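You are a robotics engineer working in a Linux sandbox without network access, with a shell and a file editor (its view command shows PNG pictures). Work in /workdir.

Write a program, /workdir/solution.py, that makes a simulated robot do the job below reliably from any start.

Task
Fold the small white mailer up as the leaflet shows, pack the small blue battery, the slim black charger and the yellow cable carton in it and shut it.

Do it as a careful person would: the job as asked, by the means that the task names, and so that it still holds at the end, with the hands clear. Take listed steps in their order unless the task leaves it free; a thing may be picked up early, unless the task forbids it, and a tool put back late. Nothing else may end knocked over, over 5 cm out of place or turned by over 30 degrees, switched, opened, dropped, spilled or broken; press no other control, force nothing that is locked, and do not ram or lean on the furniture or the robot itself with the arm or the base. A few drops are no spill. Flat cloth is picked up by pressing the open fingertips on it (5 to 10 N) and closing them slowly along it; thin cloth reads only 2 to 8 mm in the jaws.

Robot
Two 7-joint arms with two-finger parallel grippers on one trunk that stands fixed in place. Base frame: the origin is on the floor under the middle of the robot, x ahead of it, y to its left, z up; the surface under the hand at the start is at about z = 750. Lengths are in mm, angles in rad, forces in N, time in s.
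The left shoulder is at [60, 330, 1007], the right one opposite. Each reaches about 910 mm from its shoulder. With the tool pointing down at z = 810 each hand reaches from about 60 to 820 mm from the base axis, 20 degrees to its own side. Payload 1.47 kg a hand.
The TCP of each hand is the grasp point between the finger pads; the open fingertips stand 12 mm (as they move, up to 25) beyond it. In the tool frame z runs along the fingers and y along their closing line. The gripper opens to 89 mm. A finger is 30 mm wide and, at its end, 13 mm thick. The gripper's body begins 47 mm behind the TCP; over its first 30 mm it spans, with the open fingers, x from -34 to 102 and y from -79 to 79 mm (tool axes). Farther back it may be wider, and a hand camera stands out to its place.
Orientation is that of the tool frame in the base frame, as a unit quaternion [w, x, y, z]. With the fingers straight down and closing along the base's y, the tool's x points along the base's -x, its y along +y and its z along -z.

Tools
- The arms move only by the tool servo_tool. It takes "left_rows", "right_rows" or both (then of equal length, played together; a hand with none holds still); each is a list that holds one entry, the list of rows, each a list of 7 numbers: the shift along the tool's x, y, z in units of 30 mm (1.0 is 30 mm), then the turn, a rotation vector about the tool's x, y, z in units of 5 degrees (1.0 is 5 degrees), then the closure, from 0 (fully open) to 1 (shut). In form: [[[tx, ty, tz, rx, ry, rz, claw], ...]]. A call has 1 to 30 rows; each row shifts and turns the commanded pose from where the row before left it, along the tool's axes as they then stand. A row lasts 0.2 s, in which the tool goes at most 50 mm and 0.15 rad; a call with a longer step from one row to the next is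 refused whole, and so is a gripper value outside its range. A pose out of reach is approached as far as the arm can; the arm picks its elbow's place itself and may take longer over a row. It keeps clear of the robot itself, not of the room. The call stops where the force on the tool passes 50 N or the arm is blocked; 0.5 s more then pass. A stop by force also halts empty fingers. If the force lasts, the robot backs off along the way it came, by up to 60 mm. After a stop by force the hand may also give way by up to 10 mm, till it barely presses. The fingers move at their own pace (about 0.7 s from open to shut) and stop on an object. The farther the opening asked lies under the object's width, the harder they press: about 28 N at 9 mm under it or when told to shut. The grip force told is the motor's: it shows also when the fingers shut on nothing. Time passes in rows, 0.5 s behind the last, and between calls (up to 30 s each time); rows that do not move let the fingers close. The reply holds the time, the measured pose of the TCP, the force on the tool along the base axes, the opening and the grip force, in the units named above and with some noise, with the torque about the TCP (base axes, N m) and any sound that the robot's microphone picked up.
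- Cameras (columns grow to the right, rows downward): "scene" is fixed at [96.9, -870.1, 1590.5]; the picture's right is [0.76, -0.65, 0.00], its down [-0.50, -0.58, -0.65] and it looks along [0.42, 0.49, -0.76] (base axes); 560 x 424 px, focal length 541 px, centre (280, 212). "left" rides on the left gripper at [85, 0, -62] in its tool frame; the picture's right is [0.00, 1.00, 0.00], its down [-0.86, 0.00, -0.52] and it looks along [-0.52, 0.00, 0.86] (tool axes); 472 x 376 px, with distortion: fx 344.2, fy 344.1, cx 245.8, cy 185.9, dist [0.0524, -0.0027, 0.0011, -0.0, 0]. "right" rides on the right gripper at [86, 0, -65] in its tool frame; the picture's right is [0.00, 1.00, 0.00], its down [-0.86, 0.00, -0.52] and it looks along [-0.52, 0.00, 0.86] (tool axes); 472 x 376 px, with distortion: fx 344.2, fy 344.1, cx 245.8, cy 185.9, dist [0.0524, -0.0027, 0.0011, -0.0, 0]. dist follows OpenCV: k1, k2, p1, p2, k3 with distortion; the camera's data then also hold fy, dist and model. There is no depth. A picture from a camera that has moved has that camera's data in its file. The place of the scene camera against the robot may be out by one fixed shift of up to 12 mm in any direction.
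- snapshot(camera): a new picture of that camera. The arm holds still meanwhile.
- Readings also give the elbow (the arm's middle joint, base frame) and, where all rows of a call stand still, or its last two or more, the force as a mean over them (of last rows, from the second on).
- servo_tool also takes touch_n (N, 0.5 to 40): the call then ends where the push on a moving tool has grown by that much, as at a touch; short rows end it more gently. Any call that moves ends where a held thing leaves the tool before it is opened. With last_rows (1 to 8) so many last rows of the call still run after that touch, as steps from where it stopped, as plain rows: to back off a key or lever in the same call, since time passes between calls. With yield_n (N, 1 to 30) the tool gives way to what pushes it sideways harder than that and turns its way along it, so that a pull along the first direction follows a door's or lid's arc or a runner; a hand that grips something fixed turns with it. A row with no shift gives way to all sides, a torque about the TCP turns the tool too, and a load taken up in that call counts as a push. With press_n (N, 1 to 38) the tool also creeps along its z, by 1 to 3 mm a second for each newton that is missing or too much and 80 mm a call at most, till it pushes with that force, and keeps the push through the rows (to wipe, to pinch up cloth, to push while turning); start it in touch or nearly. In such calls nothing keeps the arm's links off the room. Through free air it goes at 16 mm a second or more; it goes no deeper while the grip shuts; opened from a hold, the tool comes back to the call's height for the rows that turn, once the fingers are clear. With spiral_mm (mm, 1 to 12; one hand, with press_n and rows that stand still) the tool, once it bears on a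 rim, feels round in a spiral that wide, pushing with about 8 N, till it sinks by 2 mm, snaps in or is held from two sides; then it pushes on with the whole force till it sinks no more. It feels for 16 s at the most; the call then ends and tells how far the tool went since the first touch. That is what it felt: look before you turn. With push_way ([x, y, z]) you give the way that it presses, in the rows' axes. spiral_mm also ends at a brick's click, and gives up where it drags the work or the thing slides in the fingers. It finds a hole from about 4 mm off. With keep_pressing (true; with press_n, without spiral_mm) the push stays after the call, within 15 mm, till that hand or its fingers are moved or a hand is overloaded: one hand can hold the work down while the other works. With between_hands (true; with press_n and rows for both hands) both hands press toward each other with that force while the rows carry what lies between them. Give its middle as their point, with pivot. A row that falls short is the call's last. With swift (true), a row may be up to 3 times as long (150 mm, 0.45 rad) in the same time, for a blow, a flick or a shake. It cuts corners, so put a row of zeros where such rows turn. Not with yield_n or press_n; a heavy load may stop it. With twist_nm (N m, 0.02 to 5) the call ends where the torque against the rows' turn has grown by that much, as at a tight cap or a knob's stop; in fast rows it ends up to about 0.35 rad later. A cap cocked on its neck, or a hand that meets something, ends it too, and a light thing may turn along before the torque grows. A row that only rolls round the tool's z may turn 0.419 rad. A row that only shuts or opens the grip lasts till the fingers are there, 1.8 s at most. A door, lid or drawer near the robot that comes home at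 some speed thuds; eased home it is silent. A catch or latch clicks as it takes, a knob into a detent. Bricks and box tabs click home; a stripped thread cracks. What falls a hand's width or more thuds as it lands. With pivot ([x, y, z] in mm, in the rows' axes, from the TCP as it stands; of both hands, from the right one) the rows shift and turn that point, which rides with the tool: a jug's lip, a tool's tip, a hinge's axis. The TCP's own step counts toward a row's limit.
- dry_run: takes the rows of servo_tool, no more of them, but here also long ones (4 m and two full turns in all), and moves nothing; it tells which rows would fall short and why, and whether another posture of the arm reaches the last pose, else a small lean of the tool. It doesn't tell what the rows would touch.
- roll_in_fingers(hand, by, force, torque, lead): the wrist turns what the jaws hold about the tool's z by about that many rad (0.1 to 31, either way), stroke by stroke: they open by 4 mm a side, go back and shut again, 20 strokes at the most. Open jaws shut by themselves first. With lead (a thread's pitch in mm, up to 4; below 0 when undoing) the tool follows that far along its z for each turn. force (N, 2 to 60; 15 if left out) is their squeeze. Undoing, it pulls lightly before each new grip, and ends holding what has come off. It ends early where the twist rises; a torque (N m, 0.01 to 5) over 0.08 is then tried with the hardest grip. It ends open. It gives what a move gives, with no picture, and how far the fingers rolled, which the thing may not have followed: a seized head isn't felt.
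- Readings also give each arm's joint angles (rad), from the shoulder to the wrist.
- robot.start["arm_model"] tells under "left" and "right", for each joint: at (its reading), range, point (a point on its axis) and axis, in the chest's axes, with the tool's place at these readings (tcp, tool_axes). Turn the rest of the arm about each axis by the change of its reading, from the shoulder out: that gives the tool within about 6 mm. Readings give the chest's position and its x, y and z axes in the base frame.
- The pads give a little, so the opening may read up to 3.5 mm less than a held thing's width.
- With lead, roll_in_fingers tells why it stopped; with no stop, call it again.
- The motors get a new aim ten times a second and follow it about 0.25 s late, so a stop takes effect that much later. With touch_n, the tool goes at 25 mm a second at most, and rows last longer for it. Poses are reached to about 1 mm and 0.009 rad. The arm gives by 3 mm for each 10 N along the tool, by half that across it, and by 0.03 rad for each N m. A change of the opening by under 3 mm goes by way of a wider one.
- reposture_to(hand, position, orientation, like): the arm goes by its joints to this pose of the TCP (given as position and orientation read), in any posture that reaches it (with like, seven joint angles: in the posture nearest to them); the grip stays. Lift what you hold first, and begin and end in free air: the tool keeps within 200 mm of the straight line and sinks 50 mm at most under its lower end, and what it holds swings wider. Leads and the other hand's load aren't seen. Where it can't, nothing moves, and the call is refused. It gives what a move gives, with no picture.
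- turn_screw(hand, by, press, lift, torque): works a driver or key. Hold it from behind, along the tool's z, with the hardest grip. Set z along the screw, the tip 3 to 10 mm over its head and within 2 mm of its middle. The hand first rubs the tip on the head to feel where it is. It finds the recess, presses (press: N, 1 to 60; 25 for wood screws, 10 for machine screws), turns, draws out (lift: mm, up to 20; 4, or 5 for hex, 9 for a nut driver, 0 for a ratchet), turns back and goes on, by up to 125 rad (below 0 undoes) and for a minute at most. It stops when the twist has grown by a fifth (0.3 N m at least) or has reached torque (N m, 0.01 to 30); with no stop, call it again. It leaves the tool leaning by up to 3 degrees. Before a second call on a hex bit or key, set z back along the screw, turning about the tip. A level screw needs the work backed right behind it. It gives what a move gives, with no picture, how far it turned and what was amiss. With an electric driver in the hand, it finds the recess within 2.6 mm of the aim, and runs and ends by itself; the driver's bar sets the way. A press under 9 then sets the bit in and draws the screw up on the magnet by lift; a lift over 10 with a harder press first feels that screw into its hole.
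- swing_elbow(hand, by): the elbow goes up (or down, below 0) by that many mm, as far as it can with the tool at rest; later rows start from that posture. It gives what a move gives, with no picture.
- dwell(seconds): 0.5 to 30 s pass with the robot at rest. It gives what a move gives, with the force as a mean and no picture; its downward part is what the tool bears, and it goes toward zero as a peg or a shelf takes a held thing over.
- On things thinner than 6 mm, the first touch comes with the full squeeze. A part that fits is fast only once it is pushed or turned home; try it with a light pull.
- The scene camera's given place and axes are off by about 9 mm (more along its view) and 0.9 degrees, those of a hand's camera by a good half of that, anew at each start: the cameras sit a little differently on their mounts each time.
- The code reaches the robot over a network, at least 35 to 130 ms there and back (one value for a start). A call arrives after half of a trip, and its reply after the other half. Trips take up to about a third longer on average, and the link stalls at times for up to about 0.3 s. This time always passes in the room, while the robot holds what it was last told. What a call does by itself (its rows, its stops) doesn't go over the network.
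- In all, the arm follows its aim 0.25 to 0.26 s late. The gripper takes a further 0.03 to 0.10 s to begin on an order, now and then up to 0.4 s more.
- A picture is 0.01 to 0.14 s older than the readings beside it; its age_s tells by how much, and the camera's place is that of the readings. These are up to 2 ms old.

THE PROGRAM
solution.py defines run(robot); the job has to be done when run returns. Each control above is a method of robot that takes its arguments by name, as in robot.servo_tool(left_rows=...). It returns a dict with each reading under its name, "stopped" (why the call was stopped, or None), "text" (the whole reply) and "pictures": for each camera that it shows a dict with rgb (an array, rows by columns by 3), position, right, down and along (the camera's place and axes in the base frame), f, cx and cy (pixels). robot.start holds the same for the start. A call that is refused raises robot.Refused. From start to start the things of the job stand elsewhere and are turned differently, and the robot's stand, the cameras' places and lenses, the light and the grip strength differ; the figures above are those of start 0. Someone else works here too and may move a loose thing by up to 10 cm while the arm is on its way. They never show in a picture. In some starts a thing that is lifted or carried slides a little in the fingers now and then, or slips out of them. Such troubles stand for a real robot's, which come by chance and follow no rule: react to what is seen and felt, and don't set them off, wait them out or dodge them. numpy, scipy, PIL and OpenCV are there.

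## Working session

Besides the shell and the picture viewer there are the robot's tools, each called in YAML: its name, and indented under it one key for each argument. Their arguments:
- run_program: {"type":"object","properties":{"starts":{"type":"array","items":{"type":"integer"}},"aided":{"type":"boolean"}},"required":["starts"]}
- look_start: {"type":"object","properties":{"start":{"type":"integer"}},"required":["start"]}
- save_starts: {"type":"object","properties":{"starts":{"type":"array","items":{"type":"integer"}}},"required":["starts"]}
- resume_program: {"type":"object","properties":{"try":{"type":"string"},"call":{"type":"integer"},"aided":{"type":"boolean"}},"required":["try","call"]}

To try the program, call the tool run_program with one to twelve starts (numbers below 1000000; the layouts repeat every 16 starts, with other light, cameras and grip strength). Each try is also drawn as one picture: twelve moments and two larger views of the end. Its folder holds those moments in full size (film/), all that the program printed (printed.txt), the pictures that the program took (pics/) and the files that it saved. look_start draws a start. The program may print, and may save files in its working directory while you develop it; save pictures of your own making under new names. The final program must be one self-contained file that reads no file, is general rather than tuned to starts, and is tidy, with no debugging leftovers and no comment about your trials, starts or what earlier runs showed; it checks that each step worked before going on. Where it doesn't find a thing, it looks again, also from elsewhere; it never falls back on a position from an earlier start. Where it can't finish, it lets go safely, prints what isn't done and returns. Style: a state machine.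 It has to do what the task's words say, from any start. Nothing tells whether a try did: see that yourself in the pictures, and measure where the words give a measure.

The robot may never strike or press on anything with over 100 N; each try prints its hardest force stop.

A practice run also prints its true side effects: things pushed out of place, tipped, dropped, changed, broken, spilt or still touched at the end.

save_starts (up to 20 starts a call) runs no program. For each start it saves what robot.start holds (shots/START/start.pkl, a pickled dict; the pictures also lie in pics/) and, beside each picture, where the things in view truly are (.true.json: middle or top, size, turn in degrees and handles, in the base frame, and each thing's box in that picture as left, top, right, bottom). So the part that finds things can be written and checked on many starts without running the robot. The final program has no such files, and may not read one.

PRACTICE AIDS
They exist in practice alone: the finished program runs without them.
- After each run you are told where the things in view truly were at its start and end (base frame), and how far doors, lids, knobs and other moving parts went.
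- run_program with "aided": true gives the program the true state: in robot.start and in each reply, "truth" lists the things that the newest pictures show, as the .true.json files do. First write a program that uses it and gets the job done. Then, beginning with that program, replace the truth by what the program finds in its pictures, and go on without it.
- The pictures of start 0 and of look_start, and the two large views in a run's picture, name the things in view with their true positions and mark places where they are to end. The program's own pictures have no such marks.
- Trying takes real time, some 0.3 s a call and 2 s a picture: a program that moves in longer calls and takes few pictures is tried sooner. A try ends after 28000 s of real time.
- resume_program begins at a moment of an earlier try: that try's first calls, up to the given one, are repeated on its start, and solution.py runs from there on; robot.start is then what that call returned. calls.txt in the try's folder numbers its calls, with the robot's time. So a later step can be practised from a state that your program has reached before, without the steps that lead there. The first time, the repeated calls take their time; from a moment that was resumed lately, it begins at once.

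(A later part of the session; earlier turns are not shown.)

```bash
cd /workdir; cat runs/055_start8/log.txt | sed -E 's/ (l|r)(fe|be|ow|iw|wt)=(8[5-9]|9[0-4])//g' | cut -c1-210 | head -150
```

```text
[0] start t=100.8 l: (-250.8 -5.9 59.9) F(-0.3 0.4 0.5) w0.0 r: (50.6 -51.1 8.5) F(-0.9 1.0 12.6) w2.8 fw=89 rfe=-11 liw=1 bw=84 rbe=-17 lwt=-1 l=1 lfe=-11 M=[0. 0. 2.] y-90 t0
[2] leaned t=103.0 l: (-250.8 -6.0 60.0) F(0.4 0.1 0.0) w0.0 r: (50.2 -51.6 8.3) F(2.7 -5.0 21.1) w2.8 fw=86 rfe=-11 liw=1 bw=83 rbe=-17 lwt=-1 l=1 lfe=-11 M=[0. 0. 2.] y-90 t0
   swing left [  70.  392. 1296.]
   swing left [  64.  378. 1301.]
   swing left [  46.  373. 1301.]
   swing left [  17.  363. 1300.]
   swing left [   3.  401. 1291.]
   swing left [   2.  410. 1286.]
   ELBOW [48.2, 460.1, 1273.9]
   swing left [  38.  374. 1302.]
[17] behind t=121.4 l: (-115.4 -93.0 28.0) F(0.3 0.2 0.2) w0.0 r: (50.0 -51.2 7.6) F(0.4 -1.9 15.3) w2.8 lfe=-11 fw=86 rfe=-11 lwt=-1 bw=83 rbe=-17 M=[0. 1. 2.] y-90 t0
[18] ear 48 t=123.0 l: (-115.0 -35.2 25.3) F(-0.3 -2.0 -0.7) w0.0 r: (50.0 -50.8 7.5) F(1.3 -1.6 16.2) w3.0 lfe=50 fw=86 lwt=-1 rfe=-11 lbe=-17 bw=83 rbe=-17 M=[0. 1. 2.] y-90 t0
[19] ear 96 t=124.6 l: (-90.1 -18.1 26.1) F(-1.6 0.0 -0.4) w0.0 r: (50.0 -50.7 7.4) F(-0.6 -2.2 15.1) w3.0 lfe=95 fw=86 rfe=-11 lwt=-1 lbe=-17 bw=83 rbe=-17 M=[0. 1. 2.] y-90 t0
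[20] ear 152 t=126.2 l: (-66.9 -30.2 25.0) F(-2.2 2.4 0.9) w0.0 r: (50.1 -51.2 7.3) F(-0.0 -0.3 14.1) w2.7 lfe=151 fw=86 rfe=-11 lwt=-1 lbe=-17 bw=83 rbe=-17 M=[0. 0. 2.] y-90 t0
[21] ear 174 t=127.8 l: (-63.1 -34.9 26.3) F(-2.3 3.0 -0.5) w0.0 r: (50.2 -51.3 7.2) F(1.0 -0.9 15.5) w3.1 lfe=172 fw=86 rfe=-11 lwt=-1 lbe=-17 bw=83 rbe=-17 M=[0. 0. 2.] y-89 t0
[22] rest t=129.8 l: (-144.5 -20.9 25.8) F(1.0 -0.7 0.0) w0.0 r: (50.1 -51.3 7.1) F(1.4 -2.5 16.5) w3.1 lwt=-1 fw=86 rfe=-11 lbe=-17 bw=83 rbe=-17 M=[0. 0. 2.] y-89 t0
[24] behind t=131.6 l: (-123.2 89.2 27.1) F(0.1 -0.0 0.2) w0.0 r: (50.0 -51.0 7.1) F(0.9 -2.1 16.2) w3.1 lbe=-17 fw=86 rfe=-11 lwt=-1 bw=83 rbe=-17 M=[0. 0. 2.] y-89 t0
[25] ear 48 t=133.2 l: (-123.8 36.5 24.2) F(-3.2 4.7 0.2) w0.0 r: (50.0 -51.6 7.3) F(0.8 -0.8 15.0) w3.1 lbe=29 fw=86 low=-1 rfe=-11 bw=97 rbe=-17 M=[-1. -1.  2.] y-89 t0
[26] ear 96 t=134.9 l: (-88.7 21.1 24.1) F(-1.5 0.1 0.1) w0.0 r: (50.2 -51.3 6.8) F(-0.1 -2.3 15.7) w3.1 lbe=97 fw=86 rfe=-11 lwt=1 row=1 bw=92 rbe=-17 M=[0. 0. 2.] y-89 t0
[27] ear 152 t=136.5 l: (-60.6 34.2 24.2) F(-0.7 -0.2 -0.3) w0.0 r: (50.1 -51.0 6.8) F(1.9 -1.6 16.9) w3.1 lbe=149 fw=86 rfe=-11 lwt=1 bw=74 row=1 l=1 M=[0. 1. 2.] y-90 t0
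[28] ear 174 t=138.1 l: (-53.6 49.5 24.7) F(-1.9 -4.3 2.5) w0.0 r: (50.4 -49.9 6.6) F(0.5 -0.2 16.3) w3.2 lbe=172 fw=85 rfe=-11 bw=60 row=1 lwt=1 l=1 M=[2. 4. 1.] y-92 t0
[29] rest t=140.1 l: (-145.6 19.2 25.1) F(0.3 -0.3 -0.3) w0.0 r: (50.4 -50.3 6.7) F(0.7 1.2 15.5) w3.2 lwt=1 fw=86 rfe=-11 row=1 bw=65 rbe=-12 M=[1. 2. 2.] y-90 t0
[30] stood t=143.2 l: (-111.9 56.0 104.5) F(0.0 1.5 0.7) w0.0 r: (50.4 -50.6 6.6) F(1.0 0.6 14.1) w2.9 llw=8 fw=86 rfe=-11 row=1 bw=93 rbe=-12 lwt=1 M=[0. 1. 2.] y-90 t1
[31] rest t=144.8 l: (-172.4 90.4 105.2) F(-0.7 -0.3 0.0) w0.0 r: (50.3 -50.6 6.6) F(2.0 0.3 17.1) w2.9 fw=86 rfe=-11 row=1 llw=2 bw=88 rbe=-12 l=2 lwt=1 M=[0. 1. 2.] y-90 t0
[32] aloft t=147.8 l: (-253.0 -18.6 15.3) F(0.2 0.6 0.1) w0.0 r: (54.4 -49.8 19.0) F(0.8 1.1 -0.8) w2.9 fw=84 rfe=-11 row=7 rwt=2 bw=85 rbe=-13 lwt=1 riw=1 l=1 M=[ 4.  2. 21.] y-90 t10
[33] under t=148.8 l: (-204.7 -19.8 18.2) F(-0.8 -0.7 0.6) w0.0 r: (54.1 -49.8 19.0) F(0.3 -0.9 -0.8) w2.9 fw=84 rfe=-11 lwt=1 row=7 rwt=2 bw=85 rbe=-13 riw=1 M=[ 3.  2. 21.] y-90 t10
[34] lifted t=150.4 l: (-194.9 -20.2 42.9) F(-0.4 -0.3 -0.7) w0.0 r: (52.3 -50.7 11.6) F(2.1 0.1 -0.1) w2.9 liw=6 fw=83 rfe=-11 lwt=7 row=1 low=21 rwt=1 bw=84 rbe=-13 riw=1 M=[2. 1. 4.] y-90 t3
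[35] held t=151.6 l: (-199.8 -18.9 43.6) F(-0.8 -0.8 0.6) w0.0 r: (50.2 -51.6 6.5) F(-0.1 -0.2 7.5) w2.9 liw=6 fw=86 rfe=-11 lwt=7 row=1 low=23 rwt=1 bw=84 rbe=-13 riw=1 M=[0. 1. 2.] y-90 t0
[36] raised t=152.8 l: (-164.2 -18.5 75.8) F(-1.0 -0.4 -0.5) w0.0 r: (50.2 -51.7 6.6) F(0.6 -0.6 7.3) w2.9 liw=6 fw=86 rfe=-11 lwt=7 row=1 low=47 rwt=1 bw=84 llw=1 rbe=-13 M=[0. 1. 2.] y-90 t0
[37] raised t=154.5 l: (-89.0 -19.7 96.2) F(-0.4 -1.0 0.5) w0.0 r: (50.3 -51.7 6.5) F(-0.7 -0.7 8.7) w2.9 liw=6 lwt=7 fw=86 rfe=-11 llw=1 row=1 rwt=1 bw=84 rbe=-13 M=[0. 1. 2.] y-90 t0
[38] turned t=158.6 l: (-96.6 -13.1 97.8) F(-0.2 0.2 0.5) w0.0 r: (50.4 -51.7 6.3) F(-0.1 -1.0 9.9) w2.9 liw=4 fw=86 rfe=-11 lwt=5 llw=1 row=1 rwt=1 bw=84 rbe=-13 M=[0. 1. 2.] y-90 t0
[39] opened t=161.5 l: (-78.5 -19.6 75.1) F(0.7 -0.3 1.7) w48.1 r: (50.4 -51.5 6.2) F(0.2 -0.4 9.0) w2.9 lwt=50 liw=10 fw=86 rfe=-11 llw=1 row=1 rwt=1 bw=84 l=1 M=[0. 1. 1.] y-90 t0
[40] over t=162.9 l: (-70.3 -16.6 59.3) F(-1.0 0.1 0.2) w47.3 r: (50.4 -51.5 6.2) F(-0.7 -0.3 8.0) w2.9 lwt=81 liw=9 fw=86 rfe=-11 llw=1 row=1 l=1 bw=84 rwt=1 M=[0. 1. 1.] y-90 t0
[41] over t=164.3 l: (-67.5 -12.7 41.8) F(0.6 0.9 2.6) w48.0 r: (50.4 -51.4 6.3) F(-0.2 -0.9 7.9) w2.9 liw=26 fw=86 rfe=-11 row=1 llw=1 bw=84 l=1 rwt=1 M=[0. 1. 1.] y-90 t0
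   ODD 42 ['stopped in row 6 (left hand): the held thing left the tool; the commanded pose is now the measured one'] 
[42] slip t=166.4 l: (-78.2 -12.8 24.4) F(0.7 -1.2 -0.6) w22.4 r: (50.4 -51.8 6.3) F(-0.3 -0.3 0.8) w2.9 liw=68 fw=86 rfe=-11 row=1 llw=1 bw=84 rwt=1 rbe=-13 M=[0. 1. 1.] y-90 t0
[43] over t=167.2 l: (-79.0 -12.2 25.2) F(1.1 -0.0 -0.7) w22.7 r: (49.9 -51.2 6.2) F(0.5 -1.2 7.1) w2.9 liw=68 fw=86 rfe=-11 row=1 llw=1 bw=84 rwt=1 rbe=-13 M=[0. 1. 2.] y-90 t0
[44] squeezed t=168.9 l: (-81.5 -11.3 25.6) F(1.8 -2.0 4.1) w18.8 r: (49.2 -50.2 6.2) F(-0.8 0.9 6.4) w2.9 liw=82 fw=86 rfe=-11 row=1 llw=1 bw=84 rwt=1 rbe=-13 M=[-1.  2.  1.] y-90 t0
[45] squeezed t=170.4 l: (-83.3 -11.2 26.3) F(1.0 -1.9 5.2) w14.8 r: (49.1 -50.3 6.2) F(-0.6 1.4 5.0) w2.9 lwt=74 liw=98 fw=86 rfe=-11 row=1 llw=1 bw=84 rwt=1 rbe=-13 M=[-1.  2.  1.] y-90 t0
[46] squeezed t=171.9 l: (-85.6 -11.1 26.2) F(-2.4 -1.1 6.7) w9.1 r: (49.2 -50.3 6.2) F(2.2 0.6 5.8) w2.9 lwt=70 liw=110 fw=85 rfe=-11 row=1 llw=1 bw=84 rwt=1 rbe=-13 M=[-1.  2.  1.] y-90 t0
[47] opened t=173.3 l: (-83.5 -11.0 27.6) F(0.1 0.3 0.2) w29.6 r: (49.2 -50.6 6.1) F(0.6 0.4 5.2) w2.9 lwt=75 liw=104 fw=86 rfe=-11 row=1 llw=1 bw=84 rwt=1 rbe=-13 M=[-1.  2.  2.] y-90 t0
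[48] clear t=174.3 l: (-84.5 -10.2 94.5) F(-0.9 0.2 -0.9) w29.6 r: (49.3 -50.7 6.1) F(1.1 -0.3 8.3) w2.9 fw=86 rfe=-11 lwt=75 llw=1 liw=104 row=1 l=1 rwt=1 bw=84 M=[-1.  1.  2.] y-90 t0
[49] over t=175.7 l: (-83.8 -8.4 70.0) F(-0.9 -0.8 0.1) w0.1 r: (49.3 -50.7 6.1) F(0.6 -0.4 7.9) w2.9 lwt=76 fw=86 rfe=-11 liw=104 llw=1 row=1 l=1 rwt=1 bw=84 M=[-1.  1.  2.] y-90 t0
   ODD 50 ['heard: click'] 
[50] press t=176.9 l: (-84.1 -8.1 66.8) F(-0.4 0.6 1.3) w0.1 r: (49.3 -50.6 6.0) F(-0.9 -1.3 7.4) w2.9 lwt=80 fw=86 rfe=-11 liw=99 llw=1 row=1 l=1 rwt=1 bw=84 M=[-1.  2.  1.] y-90 t0
[51] press t=177.9 l: (-82.8 -8.2 65.9) F(-0.7 -3.5 9.3) w0.1 r: (49.3 -50.6 6.0) F(-0.9 -0.2 5.5) w2.9 fw=86 rfe=-11 llw=1 row=1 l=1 rwt=1 bw=84 M=[-1.  2.  1.] y-90 t0
[52] press t=178.9 l: (-82.6 -8.2 65.3) F(-1.0 -4.9 15.4) w0.1 r: (49.3 -50.6 6.0) F(0.8 -1.0 6.6) w2.9 fw=86 rfe=-11 llw=1 row=1 l=1 bw=84 rwt=1 M=[-1.  2.  1.] y-90 t0
[53] press t=179.9 l: (-82.4 -8.1 65.1) F(-5.0 -9.8 27.0) w0.1 r: (49.4 -50.5 6.0) F(-0.5 1.2 4.8) w2.9 fw=86 rfe=-11 llw=1 row=1 l=1 bw=84 rwt=1 M=[-1.  2.  1.] y-90 t0
[54] up t=181.1 l: (-84.6 -8.2 102.7) F(-0.1 -0.3 -1.0) w0.1 r: (49.4 -50.6 6.0) F(-1.3 0.0 5.2) w2.9 fw=85 rfe=-11 llw=1 row=1 l=1 rwt=1 bw=84 M=[-1.  2.  2.] y-90 t0
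[56] released t=184.8 l: (-131.2 -31.8 149.8) F(-0.9 0.2 -0.3) w0.1 r: (49.7 -59.5 88.9) F(-0.0 -0.4 1.0) w42.2 fw=89 rfe=-11 llw=1 l=1 bw=84 rbe=-13 M=[-1.  2.  1.] y-90 t0
   swing right [  72. -376. 1301.]
   swing right [  -3. -421. 1280.]
[63] look t=199.5 l: (-109.3 -49.6 150.5) F(-0.1 0.5 -0.4) w0.1 r: (218.5 -30.5 151.4) F(-0.7 0.1 0.2) w0.0 llw=1 tf=1 l=1 riw=1 fw=89 rfe=-11 M=[-1.  2.  1.] y-90 t0
[64] pinched t=202.7 l: (-49.5 -50.9 16.3) F(-0.3 -0.8 2.2) w2.7 r: (218.5 -30.5 151.4) F(0.5 -0.2 0.1) w0.0 fw=90 bw=84 llw=1 l=1 rfe=-11 riw=1 M=[0. 1. 2.] y-90 t0
[65] clamped t=204.1 l: (-49.5 -51.6 16.2) F(0.6 -1.0 19.0) w2.7 r: (218.6 -31.3 151.5) F(0.4 -0.4 -0.3) w0.0 fw=90 bw=84 llw=1 l=1 rfe=-11 riw=1 M=[ 0. -0.  2.] y-90 t0
[67] leaned t=206.3 l: (-48.4 -54.0 16.2) F(-1.1 -0.6 12.7) w2.7 r: (218.5 -31.2 151.5) F(0.5 0.3 -0.1) w0.0 fw=90 bw=84 llw=1 l=1 rfe=-11 riw=1 M=[ 1. -1.  5.] y-90 t4
[69] shifted t=209.2 l: (-49.3 -53.7 18.6) F(-0.2 -0.2 -0.8) w2.7 r: (322.4 -30.0 151.4) F(-0.0 -0.2 0.1) w0.0 fw=90 bw=84 llw=1 l=1 rfe=-11 rbe=-13 tf=1 M=[-0. -1.  7.] y-90 t4
[71] clamped t=211.2 l: (-48.4 -54.0 16.1) F(0.2 0.9 13.5) w2.7 r: (323.3 -30.2 151.4) F(-0.9 -0.3 -0.4) w0.0 fw=90 bw=84 llw=1 l=1 rfe=-11 rbe=-13 tf=1 M=[ 2. -1.  6.] y-90 t5
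   swing right [ -40. -386. 1280.]
   swing right [ -44. -415. 1275.]
   swing right [ -40. -412. 1275.]
   swing right [ -38. -412. 1276.]
[81] behind t=225.9 l: (-48.4 -54.8 15.7) F(-1.4 -0.1 16.4) w2.7 r: (116.9 -95.5 24.1) F(0.9 0.1 -0.6) w0.0 rfe=-11 fw=89 rwt=1 row=1 riw=1 bw=84 llw=1 l=1 M=[ 2. -2.  5.] y-90 t4
[82] ear 48 t=227.5 l: (-48.4 -54.4 15.6) F(-1.3 0.0 14.6) w3.2 r: (115.9 -34.5 24.3) F(1.2 -0.3 -0.4) w0.0 rfe=53 row=1 rwt=1 fw=89 riw=1 rbe=-13 bw=84 M=[ 1. -1.  5.] y-89 t4
[83] ear 96 t=229.2 l: (-48.4 -54.5 15.6) F(-0.4 0.0 14.5) w3.2 r: (89.4 -18.3 25.7) F(0.6 0.1 -0.7) w0.0 rfe=98 row=1 fw=89 rwt=1 rbe=-13 riw=1 bw=84 M=[ 1. -1.  5.] y-89 t4
[84] ear 152 t=230.8 l: (-48.4 -54.9 15.7) F(-2.8 0.0 15.5) w2.9 r: (66.9 -29.7 25.7) F(2.0 1.9 -1.9) w0.0 rfe=145 row=1 fw=89 rwt=1 rbe=-13 riw=1 bw=84 M=[ 2. -2.  5.] y-90 t4
[85] ear 174 t=232.4 l: (-48.3 -55.0 15.9) F(-2.1 -0.2 16.2) w3.5 r: (62.5 -35.7 25.9) F(1.5 0.8 -1.2) w0.0 rfe=170 fw=89 row=1 rwt=1 rbe=-13 riw=1 bw=84 M=[ 2. -2.  5.] y-90 t4
[86] rest t=234.4 l: (-48.2 -55.1 15.9) F(-1.9 -1.1 16.1) w3.5 r: (142.8 -20.6 25.5) F(-1.0 0.0 0.1) w0.0 rwt=1 riw=1 fw=89 row=1 rbe=-13 bw=84 M=[ 2. -3.  5.] y-90 t4
[88] behind t=237.7 l: (-48.1 -55.1 15.9) F(-0.4 -0.5 14.9) w3.5 r: (125.1 90.6 26.3) F(0.5 0.6 -0.3) w0.0 rbe=-13 fw=89 rwt=1 row=1 riw=1 bw=84 M=[ 2. -3.  5.] y-90 t3
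[89] ear 48 t=239.3 l: (-48.1 -55.3 15.8) F(-1.8 -1.3 14.8) w3.5 r: (117.4 34.2 25.9) F(0.6 1.1 0.1) w0.0 rbe=46 rwt=1 row=1 fw=89 riw=1 bw=84 M=[ 2. -3.  5.] y-90 t4
[90] ear 96 t=241.0 l: (-48.1 -55.3 15.9) F(-1.3 -1.2 15.4) w3.5 r: (88.2 17.7 24.0) F(1.2 -0.3 0.5) w0.0 rbe=100 row=1 fw=88 rwt=1 riw=1 bw=84 M=[ 2. -3.  4.] y-90 t3
[91] ear 152 t=242.6 l: (-48.1 -55.1 15.9) F(-1.0 -1.1 15.0) w3.5 r: (59.7 33.8 23.8) F(0.2 -0.9 -0.3) w0.0 rbe=170 fw=87 row=1 bw=84 rwt=1 riw=1 M=[ 2. -2.  3.] y-90 t2
[92] ear 174 t=244.2 l: (-48.5 -52.4 15.9) F(0.8 3.8 12.2) w3.9 r: (52.2 45.2 23.3) F(1.4 -6.1 -0.5) w0.0 rbe=172 fw=86 row=1 bw=84 rwt=1 riw=1 M=[-2.  4.  3.] y-86 t1
[93] rest t=246.2 l: (-48.5 -54.4 16.0) F(-2.2 0.6 15.4) w2.8 r: (144.8 18.6 27.1) F(0.0 0.3 -0.3) w0.0 rwt=1 riw=1 fw=86 row=1 bw=84 M=[ 1. -1.  2.] y-90 t1
[94] stood t=249.5 l: (-48.4 -54.8 15.8) F(-0.9 0.0 12.5) w2.8 r: (109.6 56.6 104.9) F(0.2 0.9 0.7) w0.0 rlw=8 fw=86 bw=90 row=1 rwt=1 l=3 M=[ 2. -2.  3.] y-90 t1
[95] rest t=251.1 l: (-48.3 -54.7 15.8) F(-1.6 -0.1 14.0) w2.8 r: (167.6 88.8 105.0) F(-0.5 0.8 -0.3) w0.0 fw=86 rlw=1 bw=90 llw=1 l=2 riw=1 rwt=1 M=[ 2. -2.  3.] y-90 t1
[96] aloft t=253.3 l: (-53.3 -54.9 21.8) F(0.8 1.1 -0.6) w2.8 r: (254.0 -20.9 17.5) F(-0.2 -0.3 -0.3) w0.0 fw=86 riw=1 bw=90 rwt=1 llw=1 l=1 M=[-1. -2. 17.] y-90 t10
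[97] under t=254.3 l: (-53.2 -54.8 21.8) F(0.2 1.0 -0.1) w2.8 r: (206.8 -19.2 18.4) F(-0.3 0.1 0.4) w0.0 riw=1 fw=86 rwt=1 bw=90 llw=1 l=1 M=[-1. -2. 17.] y-90 t10
[98] lifted t=256.2 l: (-47.8 -55.0 16.4) F(-0.2 -0.2 0.9) w2.8 r: (195.3 -17.8 41.7) F(0.7 -0.1 -1.9) w0.0 riw=6 fw=86 rwt=7 row=24 bw=90 llw=1 l=1 M=[ 2. -3.  2.] y-90 t0
[99] held t=257.4 l: (-48.4 -54.0 15.4) F(2.3 1.6 7.7) w2.8 r: (195.8 -16.6 41.6) F(-0.2 -0.3 -0.6) w0.0 riw=6 fw=86 rwt=7 row=24 bw=90 llw=1 l=1 M=[ 1. -2.  2.] y-90 t0
[100] raised t=258.6 l: (-48.8 -54.4 15.4) F(0.8 1.2 9.6) w2.8 r: (165.2 -17.3 73.7) F(0.7 -1.2 -0.6) w0.0 riw=6 fw=86 rwt=7 row=48 rlw=1 bw=90 M=[ 1. -2.  2.] y-90 t0
[101] raised t=260.2 l: (-49.1 -54.3 15.6) F(0.5 0.3 6.4) w2.8 r: (91.2 -19.1 93.7) F(0.5 0.1 0.9) w0.0 riw=5 rwt=6 fw=86 rlw=1 bw=90 M=[ 1. -3.  2.] y-90 t0
[102] turned t=264.3 l: (-49.4 -54.5 15.5) F(-0.5 1.1 8.4) w2.8 r: (97.5 -12.6 99.7) F(0.7 0.1 -0.3) w0.0 riw=4 fw=86 rwt=5 rlw=1 bw=90 M=[ 0. -3.  2.] y-90 t0
[103] opened t=267.2 l: (-49.3 -54.6 15.5) F(-0.2 0.5 10.2) w2.8 r: (77.5 -19.3 74.1) F(-0.2 -0.3 1.9) w48.2 rwt=53 riw=11 fw=86 rlw=1 l=1 M=[ 0. -3.  1.] y-90 t0
[104] over t=268.6 l: (-49.3 -54.6 15.4) F(-0.6 0.9 10.8) w2.8 r: (71.2 -16.9 59.5) F(-0.3 -0.7 1.9) w48.2 rwt=80 riw=10 fw=86 rlw=1 l=1 M=[ 0. -3.  2.] y-90 t0
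[105] over t=270.0 l: (-49.3 -54.6 15.3) F(-1.2 0.7 10.0) w2.8 r: (66.7 -12.4 43.5) F(0.5 -0.5 2.5) w48.2 rwt=99 riw=14 fw=86 rlw=1 bw=90 M=[ 0. -3.  1.] y-90 t0
   ODD 106 ['stopped in row 6 (right hand): the held thing left the tool; the commanded pose is now the measured one'] 
[106] slip t=272.0 l: (-49.2 -55.2 15.0) F(0.1 -0.6 1.7) w2.8 r: (79.0 -11.9 26.9) F(-1.0 0.4 -0.3) w23.0 rwt=98 riw=61 fw=86 rlw=1 bw=90 M=[ 0. -3.  2.] y-90 t0
[107] over t=272.8 l: (-49.2 -55.0 14.9) F(1.0 -0.7 10.2) w2.8 r: (78.8 -11.3 26.6) F(-1.2 -1.9 4.5) w23.0 rwt=98 riw=61 fw=86 rlw=1 bw=90 M=[ 0. -3.  1.] y-90 t0
[108] squeezed t=274.0 l: (-49.0 -54.7 14.8) F(0.4 -0.7 9.2) w2.8 r: (80.7 -10.7 26.6) F(-3.4 -2.2 2.8) w20.4 riw=72 fw=86 rlw=1 bw=90 M=[ 0. -3.  1.] y-90 t0
[109] squeezed t=275.0 l: (-48.9 -54.7 14.7) F(0.5 -0.8 8.7) w2.8 r: (81.0 -10.7 26.7) F(-3.9 0.3 1.8) w20.1 riw=74 fw=86 rlw=1 bw=90 M=[ 1. -3.  1.] y-90 t0
[110] squeezed t=276.0 l: (-48.9 -54.7 14.6) F(0.7 0.1 10.0) w2.8 r: (81.2 -10.7 26.8) F(-2.4 -0.9 3.7) w19.5 riw=76 fw=86 rlw=1 bw=90 M=[ 1. -3.  1.] y-90 t0
[111] opened t=277.8 l: (-48.8 -54.7 14.5) F(0.8 0.4 8.4) w2.8 r: (78.2 -9.8 27.3) F(-0.5 -0.6 0.6) w30.5 riw=65 fw=86 rlw=1 bw=90 M=[ 1. -3.  2.] y-90 t0
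[112] clear t=278.8 l: (-48.8 -54.6 14.5) F(2.4 1.7 6.9) w2.8 r: (81.0 -9.4 94.2) F(0.8 0.8 0.4) w30.5 riw=39 fw=86 rlw=1 rwt=55 row=52 M=[ 1. -3.  2.] y-90 t0
[113] over t=281.0 l: (-49.0 -54.9 14.5) F(2.7 0.6 7.0) w2.8 r: (84.5 -8.5 71.2) F(0.1 0.5 0.9) w0.0 riw=50 fw=86 rlw=1 rwt=70 row=30 M=[ 1. -3.  2.] y-90 t0
[114] press t=282.0 l: (-49.2 -54.9 14.5) F(2.3 2.0 5.4) w3.2 r: (84.0 -8.5 65.4) F(-0.1 0.4 0.3) w0.0 riw=53 fw=86 rlw=1 row=27 rwt=74 M=[ 1. -3.  2.] y-90 t0
[115] press t=283.0 l: (-49.5 -55.0 14.5) F(0.1 0.3 9.4) w2.7 r: (83.5 -8.3 61.3) F(-0.4 0.9 0.4) w0.0 riw=55 fw=86 rlw=1 row=25 rwt=76 M=[ 0. -3.  2.] y-90 t0
[116] press t=284.0 l: (-49.8 -55.0 14.4) F(0.6 -0.7 7.8) w2.7 r: (82.1 -7.7 57.1) F(-0.1 0.7 1.1) w0.0 riw=56 fw=86 rlw=1 row=24 rwt=78 M=[ 0. -3.  1.] y-90 t0
[117] press t=285.0 l: (-49.9 -55.1 14.4) F(1.0 0.5 7.1) w2.7 r: (82.1 -7.4 54.8) F(-0.9 -1.6 3.7) w0.0 riw=58 fw=86 rlw=1 row=23 rwt=80 l=-1 M=[ 0. -3.  1.] y-90 t0
[118] press t=285.9 l: (-49.9 -55.0 14.3) F(0.1 1.1 6.2) w2.7 r: (80.7 -7.0 53.8) F(-0.7 0.1 8.8) w0.0 riw=58 fw=86 rlw=1 row=23 rwt=80 l=-1 M=[ 0. -3.  1.] y-90 t0
[119] press t=286.9 l: (-49.8 -55.1 14.2) F(1.3 2.1 7.1) w2.7 r: (80.2 -7.2 52.9) F(1.3 -3.8 16.3) w0.0 riw=58 fw=86 rlw=1 row=23 rwt=80 l=-1 M=[ 0. -3.  1.] y-90 t0
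[120] up t=288.2 l: (-49.1 -55.4 14.5) F(3.0 -1.5 8.8) w2.7 r: (82.1 -9.5 94.7) F(-0.2 0.1 -0.3) w0.0 fw=86 riw=39 rlw=1 rwt=56 row=39 l=-1 M=[ 1. -4.  3.] y-90 t1
[122] released t=291.7 l: (-50.9 -60.7 89.9) F(0.3 0.5 0.1) w42.1 r: (129.7 -29.7 150.8) F(0.0 0.5 0.3) w0.0 fw=90 rlw=1 riw=39 llw=1 l=-1 rwt=55 tf=1 bw=90 M=[-1. -1.  1.] y-90 t0
[123] end t=291.7 l: (-50.9 -60.7 89.9) F(0.3 0.5 0.1) w42.1 r: (129.7 -29.7 150.8) F(0.0 0.5 0.3) w0.0 fw=90 rlw=1 riw=39 llw=1 l=-1 rwt=55 tf=1 bw=90 M=[-1. -1.  1.] y-90 t0
```

```bash
cd /workdir; ls runs | tail -45 | tr '\n' ' '; for r in 060_start8; do cat runs/$r/log.txt | sed -E 's/ (l|r)(fe|be|ow|iw|wt)=(8[5-9]|9[0-4])//g; s/\.[0-9]//g' | cut -c1-170; done; cat runs/057_start8/log.txt | sed -E 's/ (l|r)(fe|be|ow|iw|wt)=(8[5-9]|9[0-4])//g; s/\.[0-9]//g' | grep -v swing | cut -c1-150 | head -70
```

```text
019_start8 020_start8 021_start8 022_start8 023_start8 024_start8 025_start8 026_start8 027_start8 028_start8 029_start8 030_start8 031_start8 032_start8 033_start8 034_start9 035_start8 036_start8 037_start8 038_start8 039_start8 040_start8 041_start8 042_start8 043_start8 044_start8 045_start8 046_start8 047_start8 048_start8 049_start8 050_start8 051_start8 052_start8 053_start8 054_start8 055_start8 056_start8 057_start8 058_start0 058_start1 058_start2 058_start3 059_start8 060_start8 [0] start t=436 l: (-40 -59 98) F(-0 0 0) w38 r: (84 -4 80) F(1 -1 20) w0 rlw=90 fw=84 llw=90 M=[0. 0. 1.] y-90 t0
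[392.  21. 750.] -90
   swing left [  -7.  409. 1287.]
   ELBOW [-42, 444, 1263]
[5] pinched t=448 l: (-45 55 196) F(-0 0 -0) w2 r: (84 -4 80) F(0 -1 20) w0 rlw=90 tf=-1 llw=90 l=6 fw=84 bw=85 M=[0. 0. 1.] y-90 t0
[6] flap t=454 l: (-45 21 163) F(-5 -2 4) w3 r: (84 -4 80) F(0 -0 20) w0 llw=90 rlw=90 tf=89 l=7 fw=84 M=[ 1. -0.  1.] y-90 t0
[7] let go t=459 l: (-109 28 186) F(0 0 -0) w24 r: (84 -4 80) F(0 0 19) w0 rlw=90 llw=90 fw=84 l=2 bw=85 M=[ 1. -0.  1.] y-90 t0
[8] above t=465 l: (8 56 188) F(-0 -0 0) w56 r: (84 -4 80) F(0 -0 20) w0 tf=45 rlw=90 l=2 llw=90 fw=84 bw=85 M=[ 1. -0.  1.] y-90 t0
[9] vee (8, 60) t=466 l: (6 34 163) F(0 0 0) w56 r: (84 -4 80) F(0 0 20) w0 tf=65 rlw=90 l=8 llw=90 fw=84 bw=87 M=[ 1. -0.  1.] y-90 t0
[10] vee (16, 90) t=467 l: (6 16 139) F(0 -0 2) w53 r: (84 -4 80) F(0 0 18) w0 tf=94 rlw=90 l=11 llw=90 fw=84 bw=91 M=[ 1. -0.  1.] y-90 t0
[11] vee (30, 109) t=469 l: (5 4 123) F(1 2 1) w45 r: (84 -4 80) F(1 -0 20) w0 tf=114 rlw=90 l=21 llw=90 bw=91 M=[ 1. -0.  1.] y-90 t0
[12] vee (52, 110) t=471 l: (5 -16 99) F(1 2 0) w45 r: (84 -4 80) F(-0 -0 19) w0 tf=114 rlw=90 l=46 llw=90 fw=84 M=[ 1. -0.  1.] y-90 t0
[13] vee (61, 110) t=472 l: (5 -21 87) F(0 -1 2) w45 r: (84 -4 80) F(0 -0 19) w0 tf=114 rlw=90 l=56 fw=84 llw=90 M=[ 1. -0.  1.] y-90 t0
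[14] vee (66, 108) t=473 l: (5 -23 80) F(-0 -0 4) w45 r: (84 -4 80) F(0 0 20) w0 tf=113 rlw=90 l=62 fw=84 llw=90 M=[ 1. -0.  1.] y-90 t0
[15] upright t=476 l: (5 -31 93) F(-1 1 3) w49 r: (84 -4 80) F(0 -1 20) w0 rlw=90 l=71 tf=100 fw=84 llw=90 M=[ 1. -0.  1.] y-90 t0
[16] shut fingers t=477 l: (5 -8 83) F(1 -0 2) w0 r: (84 -4 80) F(0 0 20) w0 l=72 rlw=90 tf=100 bw=91 fw=84 llw=90 M=[ 1. -0.  1.] y-90 t0
[17] lid 78 t=478 l: (5 -15 78) F(0 1 1) w0 r: (84 -4 80) F(-0 0 20) w0 l=78 rlw=90 tf=98 fw=84 bw=91 llw=90 M=[ 1. -0.  1.] y-90 t0
[18] lid 84 t=479 l: (5 -16 76) F(-4 0 11) w0 r: (84 -4 80) F(1 -0 20) w0 l=80 rlw=90 tf=97 fw=84 bw=91 llw=90 M=[ 1. -0.  1.] y-90 t0
[19] lid 88 t=480 l: (5 -16 76) F(-7 -0 19) w0 r: (84 -4 80) F(-0 -0 19) w0 l=80 rlw=90 tf=96 fw=84 bw=91 llw=90 M=[ 1. -0.  1.] y-90 t0
[20] eased t=482 l: (5 -18 79) F(0 0 0) w0 r: (84 -4 80) F(1 0 19) w0 l=79 rlw=90 tf=97 fw=84 bw=91 llw=90 M=[ 1. -0.  1.] y-90 t0
[21] up t=484 l: (6 -19 139) F(1 1 0) w0 r: (84 -4 80) F(0 -0 20) w0 rlw=90 l=79 tf=97 fw=84 bw=91 M=[ 1. -0.  1.] y-90 t0
[23] free t=487 l: (6 -19 139) F(0 -0 0) w0 r: (125 -6 127) F(-0 0 0) w0 l=79 rlw=90 tf=97 fw=84 llw=90 M=[ 1. -0.  1.] y-90 t0
[27] end t=492 l: (6 -19 139) F(0 0 -0) w0 r: (125 -6 128) F(0 -0 -0) w0 l=79 rlw=90 tf=97 fw=84 bw=91 M=[ 1. -0.  1.] y-90 t0
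[0] start t=271 l: (-48 -52 15) F(1 -0 19) w3 r: (78 -9 26) F(-3 -0 4) w22 rwt=98 riw=61 fw=86 bw=87 l=-1 M=[0. 0. 2.] y-90 t0
   ODD 1 ['stopped in row 8 (right hand): the held thing left the tool; the commanded pose is now the measured one'] 
[1] slip t=273 l: (-49 -52 15) F(-0 0 0) w2 r: (68 -11 14) F(1 0 -0) w41 riw=52 rwt=96 fw=85 bw=87 l=-1 M=[0. 0. 2.] y-90 t0
[2] low t=274 l: (-49 -52 15) F(2 -2 19) w3 r: (69 -11 10) F(0 -0 3) w40 riw=53 rwt=97 fw=85 bw=87 l=-1 M=[0. 0. 2.] y-90 t0
[3] squeezed t=281 l: (-49 -51 15) F(2 -2 18) w3 r: (84 -11 10) F(1 0 -4) w9 riw=109 rwt=71 fw=85 bw=87 l=-1 M=[0. 0. 2.] y-90 t0
[4] opened t=283 l: (-49 -51 15) F(1 -0 17) w3 r: (82 -12 11) F(0 0 -0) w29 riw=103 rwt=76 fw=85 bw=87 l=-1 M=[0. 0. 2.] y-91 t0
[5] clear t=284 l: (-49 -51 15) F(2 -1 16) w3 r: (83 -11 77) F(-0 -0 -0) w29 rwt=76 fw=85 riw=103 l=-1 bw=87 M=[0. 0. 2.] y-91 t0
[6] over t=286 l: (-49 -51 15) F(1 -1 17) w3 r: (84 -8 71) F(-0 0 0) w0 rwt=76 fw=85 riw=103 l=-1 bw=87 M=[0. 0. 2.] y-91 t0
[7] press t=287 l: (-49 -51 15) F(2 -2 17) w3 r: (84 -8 67) F(0 0 1) w0 rwt=78 fw=85 riw=101 l=-1 bw=87 M=[0. 0. 2.] y-91 t0
   ODD 8 ['heard: click'] 
[8] press t=288 l: (-49 -51 14) F(3 -0 17) w3 r: (83 -8 66) F(0 -4 8) w0 rwt=83 fw=85 riw=96 l=-1 bw=87 M=[0. 0. 1.] y-91 t0
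[9] press t=289 l: (-49 -51 14) F(2 -0 15) w3 r: (83 -8 65) F(2 -4 13) w0 fw=85 l=-1 bw=87 M=[0. 0. 1.] y-91 t0
[10] up t=290 l: (-49 -51 14) F(3 -1 15) w3 r: (85 -6 109) F(-0 0 -0) w0 fw=85 l=-1 bw=87 M=[0. 0. 2.] y-91 t0
[15] folded t=299 l: (-199 57 200) F(0 -0 -0) w0 r: (85 -5 109) F(-0 1 0) w0 l=-1 tf=1 fw=85 bw=87 M=[0. 0. 1.] y-91 t0
[18] gripped t=313 l: (-200 57 200) F(-0 -0 -0) w0 r: (285 192 5) F(-0 -0 -0) w36 tf=1 l=-1 bw=87 M=[0. 0. 1.] y-91 t0
[19] lifted t=314 l: (-199 57 200) F(-0 -0 0) w0 r: (286 190 112) F(0 -0 0) w36 tf=1 l=-1 bw=87 fw=85 M=[0. 0. 1.] y-91 t0
[21] over t=326 l: (-199 57 200) F(-0 0 -0) w0 r: (-25 5 104) F(-0 0 -1) w36 l=-1 tf=1 bw=87 fw=85 M=[0. 0. 1.] y-91 t0
[22] down t=327 l: (-200 57 200) F(0 0 -0) w0 r: (-21 1 7) F(0 -0 -1) w36 fw=85 bw=87 l=-1 M=[0. 0. 1.] y-91 t0
[23] put t=332 l: (-199 57 200) F(-0 0 -0) w0 r: (-24 -10 94) F(0 -0 0) w0 l=-1 fw=85 tf=1 bw=87 M=[-6. -1.  1.] y-91 t0
[25] gripped t=338 l: (-200 57 200) F(-0 0 0) w0 r: (358 203 3) F(0 -0 -0) w39 tf=1 l=-1 bw=87 fw=85 M=[-6. -1.  1.] y-91 t0
[26] lifted t=339 l: (-199 57 200) F(0 0 0) w0 r: (359 205 111) F(0 -0 -1) w39 tf=1 l=-1 bw=87 fw=85 M=[-6. -1.  1.] y-91 t0
[27] over t=343 l: (-199 57 200) F(-0 0 -0) w0 r: (19 0 101) F(0 0 -0) w39 l=-1 tf=1 fw=85 bw=87 M=[-6. -1.  1.] y-91 t0
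[28] down t=345 l: (-199 56 200) F(0 -0 -0) w0 r: (23 4 18) F(3 -5 18) w39 bw=87 fw=85 l=-1 M=[-6. -0.  1.] y-91 t0
[29] put t=351 l: (-200 57 200) F(0 -0 0) w0 r: (19 -12 92) F(-0 0 0) w0 l=-1 fw=85 bw=87 tf=1 M=[-3. -1.  1.] y-91 t0
[38] gripped t=364 l: (-242 257 10) F(0 -0 -1) w54 r: (199 -39 148) F(-0 -0 0) w0 tf=1 l=-1 fw=85 bw=87 M=[-3. -1.  1.] y-91 t0
[39] lifted t=365 l: (-240 254 107) F(-0 0 -1) w54 r: (199 -39 148) F(0 -0 -0) w0 tf=1 l=-1 fw=85 bw=87 M=[-3. -1.  1.] y-91 t0
[41] over t=370 l: (-4 2 110) F(-0 -0 -1) w54 r: (199 -39 148) F(0 0 -0) w0 l=-1 tf=1 bw=87 fw=85 M=[-3. -1.  1.] y-91 t0
[42] down t=373 l: (-1 3 24) F(-0 0 -0) w54 r: (199 -39 148) F(0 0 0) w0 bw=87 fw=85 l=-1 M=[-3. -1.  1.] y-91 t0
[43] put t=375 l: (-1 -8 108) F(1 -0 0) w63 r: (199 -39 148) F(0 0 0) w0 l=-1 tf=1 fw=85 bw=87 M=[-3. -1.  1.] y-91 t0
[('slim black charger', array([-555656612,  -27703015,  11.        ]), 89), ('yellow cable carton', array([5621509  ,  49417795, 11.        ]), -91), 
[46] pinched t=382 l: (-196 -39 147) F(0 -0 -0) w0 r: (42 -54 28) F(1 -0 2) w3 fw=85 bw=87 l=-1 M=[-1. -1.  1.] y-91 t0
[47] clamped t=383 l: (-196 -39 147) F(-0 0 0) w0 r: (42 -54 28) F(1 1 11) w3 fw=85 bw=87 l=-1 M=[-1. -1.  2.] y-91 t0
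[49] shifted t=386 l: (-291 -44 147) F(0 -1 0) w0 r: (41 -53 28) F(-1 -0 1) w3 fw=85 bw=87 l=-1 M=[-2.  1.  2.] y-91 t0
[51] clamped t=388 l: (-290 -46 147) F(0 -0 0) w0 r: (42 -54 28) F(3 -0 17) w2 fw=85 bw=87 l=-1 M=[-2. -0.  2.] y-91 t0
[55] behind t=394 l: (-115 91 101) F(-0 -1 -0) w0 r: (41 -54 28) F(1 -0 15) w2 llw=1 fw=84 bw=87 M=[-2. -0.  2.] y-91 t0
[56] wing 48 t=395 l: (-111 32 100) F(-2 1 0) w0 r: (41 -55 28) F(1 -1 16) w2 llw=34 fw=86 bw=91 M=[-2. -1.  3.] y-91 t2
[57] wing 96 t=397 l: (-82 14 100) F(-1 0 0) w0 r: (41 -54 28) F(1 -0 16) w2 llw=98 fw=87 l=4 M=[-2. -1.  3.] y-91 t2
[58] wing 152 t=399 l: (-49 34 99) F(-0 -1 1) w0 r: (41 -54 28) F(1 -0 16) w2 llw=155 fw=84 l=-4 M=[-1. -0.  1.] y-91 t0
[59] wing 174 t=400 l: (-42 52 99) F(-1 -4 0) w0 r: (41 -53 28) F(1 0 16) w2 llw=172 fw=84 l=-8 bw=84 M=[0. 2. 1.] y-92 t0
[60] rest t=402 l: (-136 18 101) F(-0 0 0) w0 r: (41 -54 28) F(1 1 15) w2 fw=84 llw=90 bw=84 M=[-1.  1.  2.] y-92 t0
[61] released t=405 l: (-135 18 101) F(-0 -0 0) w0 r: (39 -59 97) F(0 1 0) w38 llw=90 fw=84 l=-1 M=[-0.  0.  1.] y-92 t0
[63] pinched t=410 l: (-38 -53 31) F(0 -0 0) w2 r: (173 -60 129) F(0 0 0) w0 fw=85 bw=84 llw=90 l=-1 M=[-1.  1.  2.] y-91 t0
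[64] clamped t=412 l: (-38 -53 31) F(0 -1 15) w2 r: (173 -60 129) F(0 -0 -0) w0 fw=85 bw=84 llw=90 l=-1 M=[-1.  1.  2.] y-91 t0
[66] shifted t=414 l: (-37 -54 31) F(0 0 -1) w2 r: (242 -57 129) F(0 0 0) w0 fw=84 bw=84 llw=90 l=-1 M=[0. 0. 2.] y-91 t0
[68] clamped t=416 l: (-38 -53 31) F(-1 -0 15) w2 r: (241 -56 129) F(0 0 0) w0 fw=84 bw=84 llw=90 l=-1 M=[-1.  1.  2.] y-91 t0
[71] behind t=421 l: (-38 -53 31) F(-1 -1 14) w2 r: (113 92 98) F(0 -0 -0) w0 fw=84 bw=84 llw=90 M=[-1.  1.  2.] y-91 t0
[72] wing 48 t=423 l: (-38 -53 30) F(-2 -1 14) w3 r: (109 34 99) F(1 1 0) w0 rlw=33 fw=86 llw=90 M=[-1.  1.  3.] y-91 t2
[73] wing 96 t=424 l: (-38 -53 30) F(-0 -1 13) w3 r: (81 17 101) F(2 1 -0) w0 rlw=94 fw=88 llw=90 M=[-1.  1.  4.] y-91 t3
[74] wing 152 t=426 l: (-38 -53 30) F(0 0 11) w3 r: (49 37 100) F(1 -1 0) w0 rlw=157 fw=84 l=-4 M=[-2.  2.  1.] y-90 t0
[75] wing 174 t=428 l: (-38 -52 30) F(-1 -0 15) w3 r: (42 52 99) F(1 -5 2) w0 rlw=172 fw=84 l=-7 bw=84 M=[-2.  3.  1.] y-90 t0
[76] rest t=430 l: (-38 -52 30) F(-1 -0 14) w3 r: (138 19 100) F(0 0 -1) w0 fw=84 rlw=90 bw=84 M=[-2.  2.  2.] y-90 t0
[77] on top t=431 l: (-38 -53 30) F(-2 0 14) w3 r: (81 0 81) F(1 -0 -0) w0 fw=84 rlw=90 bw=84 M=[-2.  2.  1.] y-90 t0
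[79] leaning t=434 l: (-38 -53 30) F(-0 0 10) w3 r: (82 -1 80) F(1 -2 21) w0 fw=84 rlw=90 bw=84 M=[-1.  2.  1.] y-91 t0
[80] released t=437 l: (-41 -58 97) F(-0 -0 0) w38 r: (82 -1 80) F(0 -0 22) w0 rlw=90 fw=84 llw=90 M=[-2.  1.  1.] y-91 t0
[83] pinched t=447 l: (-44 57 195) F(1 1 0) w2 r: (82 -1 80) F(0 -0 21) w0 rlw=90 tf=-1 llw=90 l=6 fw=84 bw=84 M=[-2.  1.  1.] y-91 t0
[84] flap 49 t=450 l: (-43 30 186) F(-2 -0 0) w3 r: (82 -1 80) F(-0 -1 20) w0 rlw=90 tf=46 llw=90 l=7 fw=84 bw=85 M=[-2.  2.  2.] y-91 t0
[85] flap 92 t=453 l: (-44 21 162) F(-5 -2 4) w3 r: (81 -1 80) F(0 -1 21) w0 llw=90 rlw=90 tf=89 l=8 fw=84 M=[-1.  2.  1.] y-91 t0
[86] lid 16 t=454 l: (-44 -6 159) F(-0 1 3) w3 r: (81 -1 80) F(0 0 21) w0 rlw=90 llw=90 tf=76 l=15 M=[-1.  2.  1.] y-91 t0
[87] lid 32 t=455 l: (-44 -33 146) F(-0 0 4) w2 r: (81 -1 80) F(1 -1 21) w0 rlw=90 llw=90 tf=59 l=32 M=[-1.  2.  1.] y-91 t0
[88] lid 68 t=457 l: (-44 -68 97) F(-3 -4 40) w3 r: (81 -2 81) F(1 -3 25) w0 rlw=90 tf=49 llw=90 fw=86 M=[-1.  2.  3.] y-91 t1
[89] let go t=461 l: (-107 -42 145) F(-0 -0 -0) w23 r: (82 -1 80) F(1 -1 24) w0 rlw=90 llw=90 l=31 fw=84 M=[-1.  2.  1.] y-91 t0
[90] above t=466 l: (0 8 187) F(0 0 -0) w59 r: (82 -1 80) F(0 -1 21) w0 rlw=90 tf=44 l=31 fw=84 bw=90 llw=90 M=[-1.  2.  1.] y-91 t0
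[91] vee (42, 70) t=468 l: (-1 -16 125) F(0 -2 1) w53 r: (82 -1 80) F(0 -1 23) w0 rlw=90 tf=57 l=48 llw=90 fw=84 bw=90 M=[-1.  2.  1.] y-91 t0
[92] vee (51, 98) t=469 l: (-2 -20 103) F(0 -3 2) w44 r: (82 -1 80) F(0 -1 23) w0 rlw=90 tf=82 l=63 fw=84 llw=90 bw=86 M=[-1.  2.  1.] y-91 t0
[93] vee (55, 108) t=470 l: (-2 -20 97) F(-2 -7 6) w41 r: (83 0 80) F(-0 1 22) w0 tf=88 rlw=90 l=66 fw=84 llw=90 M=[-0.  7.  1.] y-93 t0
[94] vee (60, 110, 32) t=471 l: (-2 -22 95) F(-7 -8 15) w42 r: (83 0 80) F(1 0 21) w0 tf=89 rlw=90 l=66 fw=85 llw=90 M=[-0.  7.  1.] y-93 t0
[95] vee (65, 108, 27) t=472 l: (-2 -22 96) F(-9 -6 21) w40 r: (83 0 80) F(1 1 22) w0 tf=88 rlw=90 l=66 fw=84 llw=90 M=[-0.  7.  1.] y-93 t0
[96] upright t=476 l: (-3 -31 94) F(0 -0 1) w43 r: (82 0 80) F(0 0 22) w0 rlw=90 tf=49 l=75 fw=84 llw=90 M=[-0.  7.  1.] y-93 t0
[97] shut fingers t=478 l: (-2 -9 88) F(0 -0 0) w0 r: (82 0 80) F(0 0 22) w0 l=70 rlw=90 tf=49 fw=84 llw=90 bw=91 M=[-0.  7.  1.] y-93 t0
[98] lid 76 t=479 l: (-1 -18 84) F(-1 0 2) w0 r: (82 0 80) F(-0 2 21) w0 l=76 rlw=90 tf=49 fw=84 llw=90 bw=91 M=[-0.  7.  1.] y-93 t0
```

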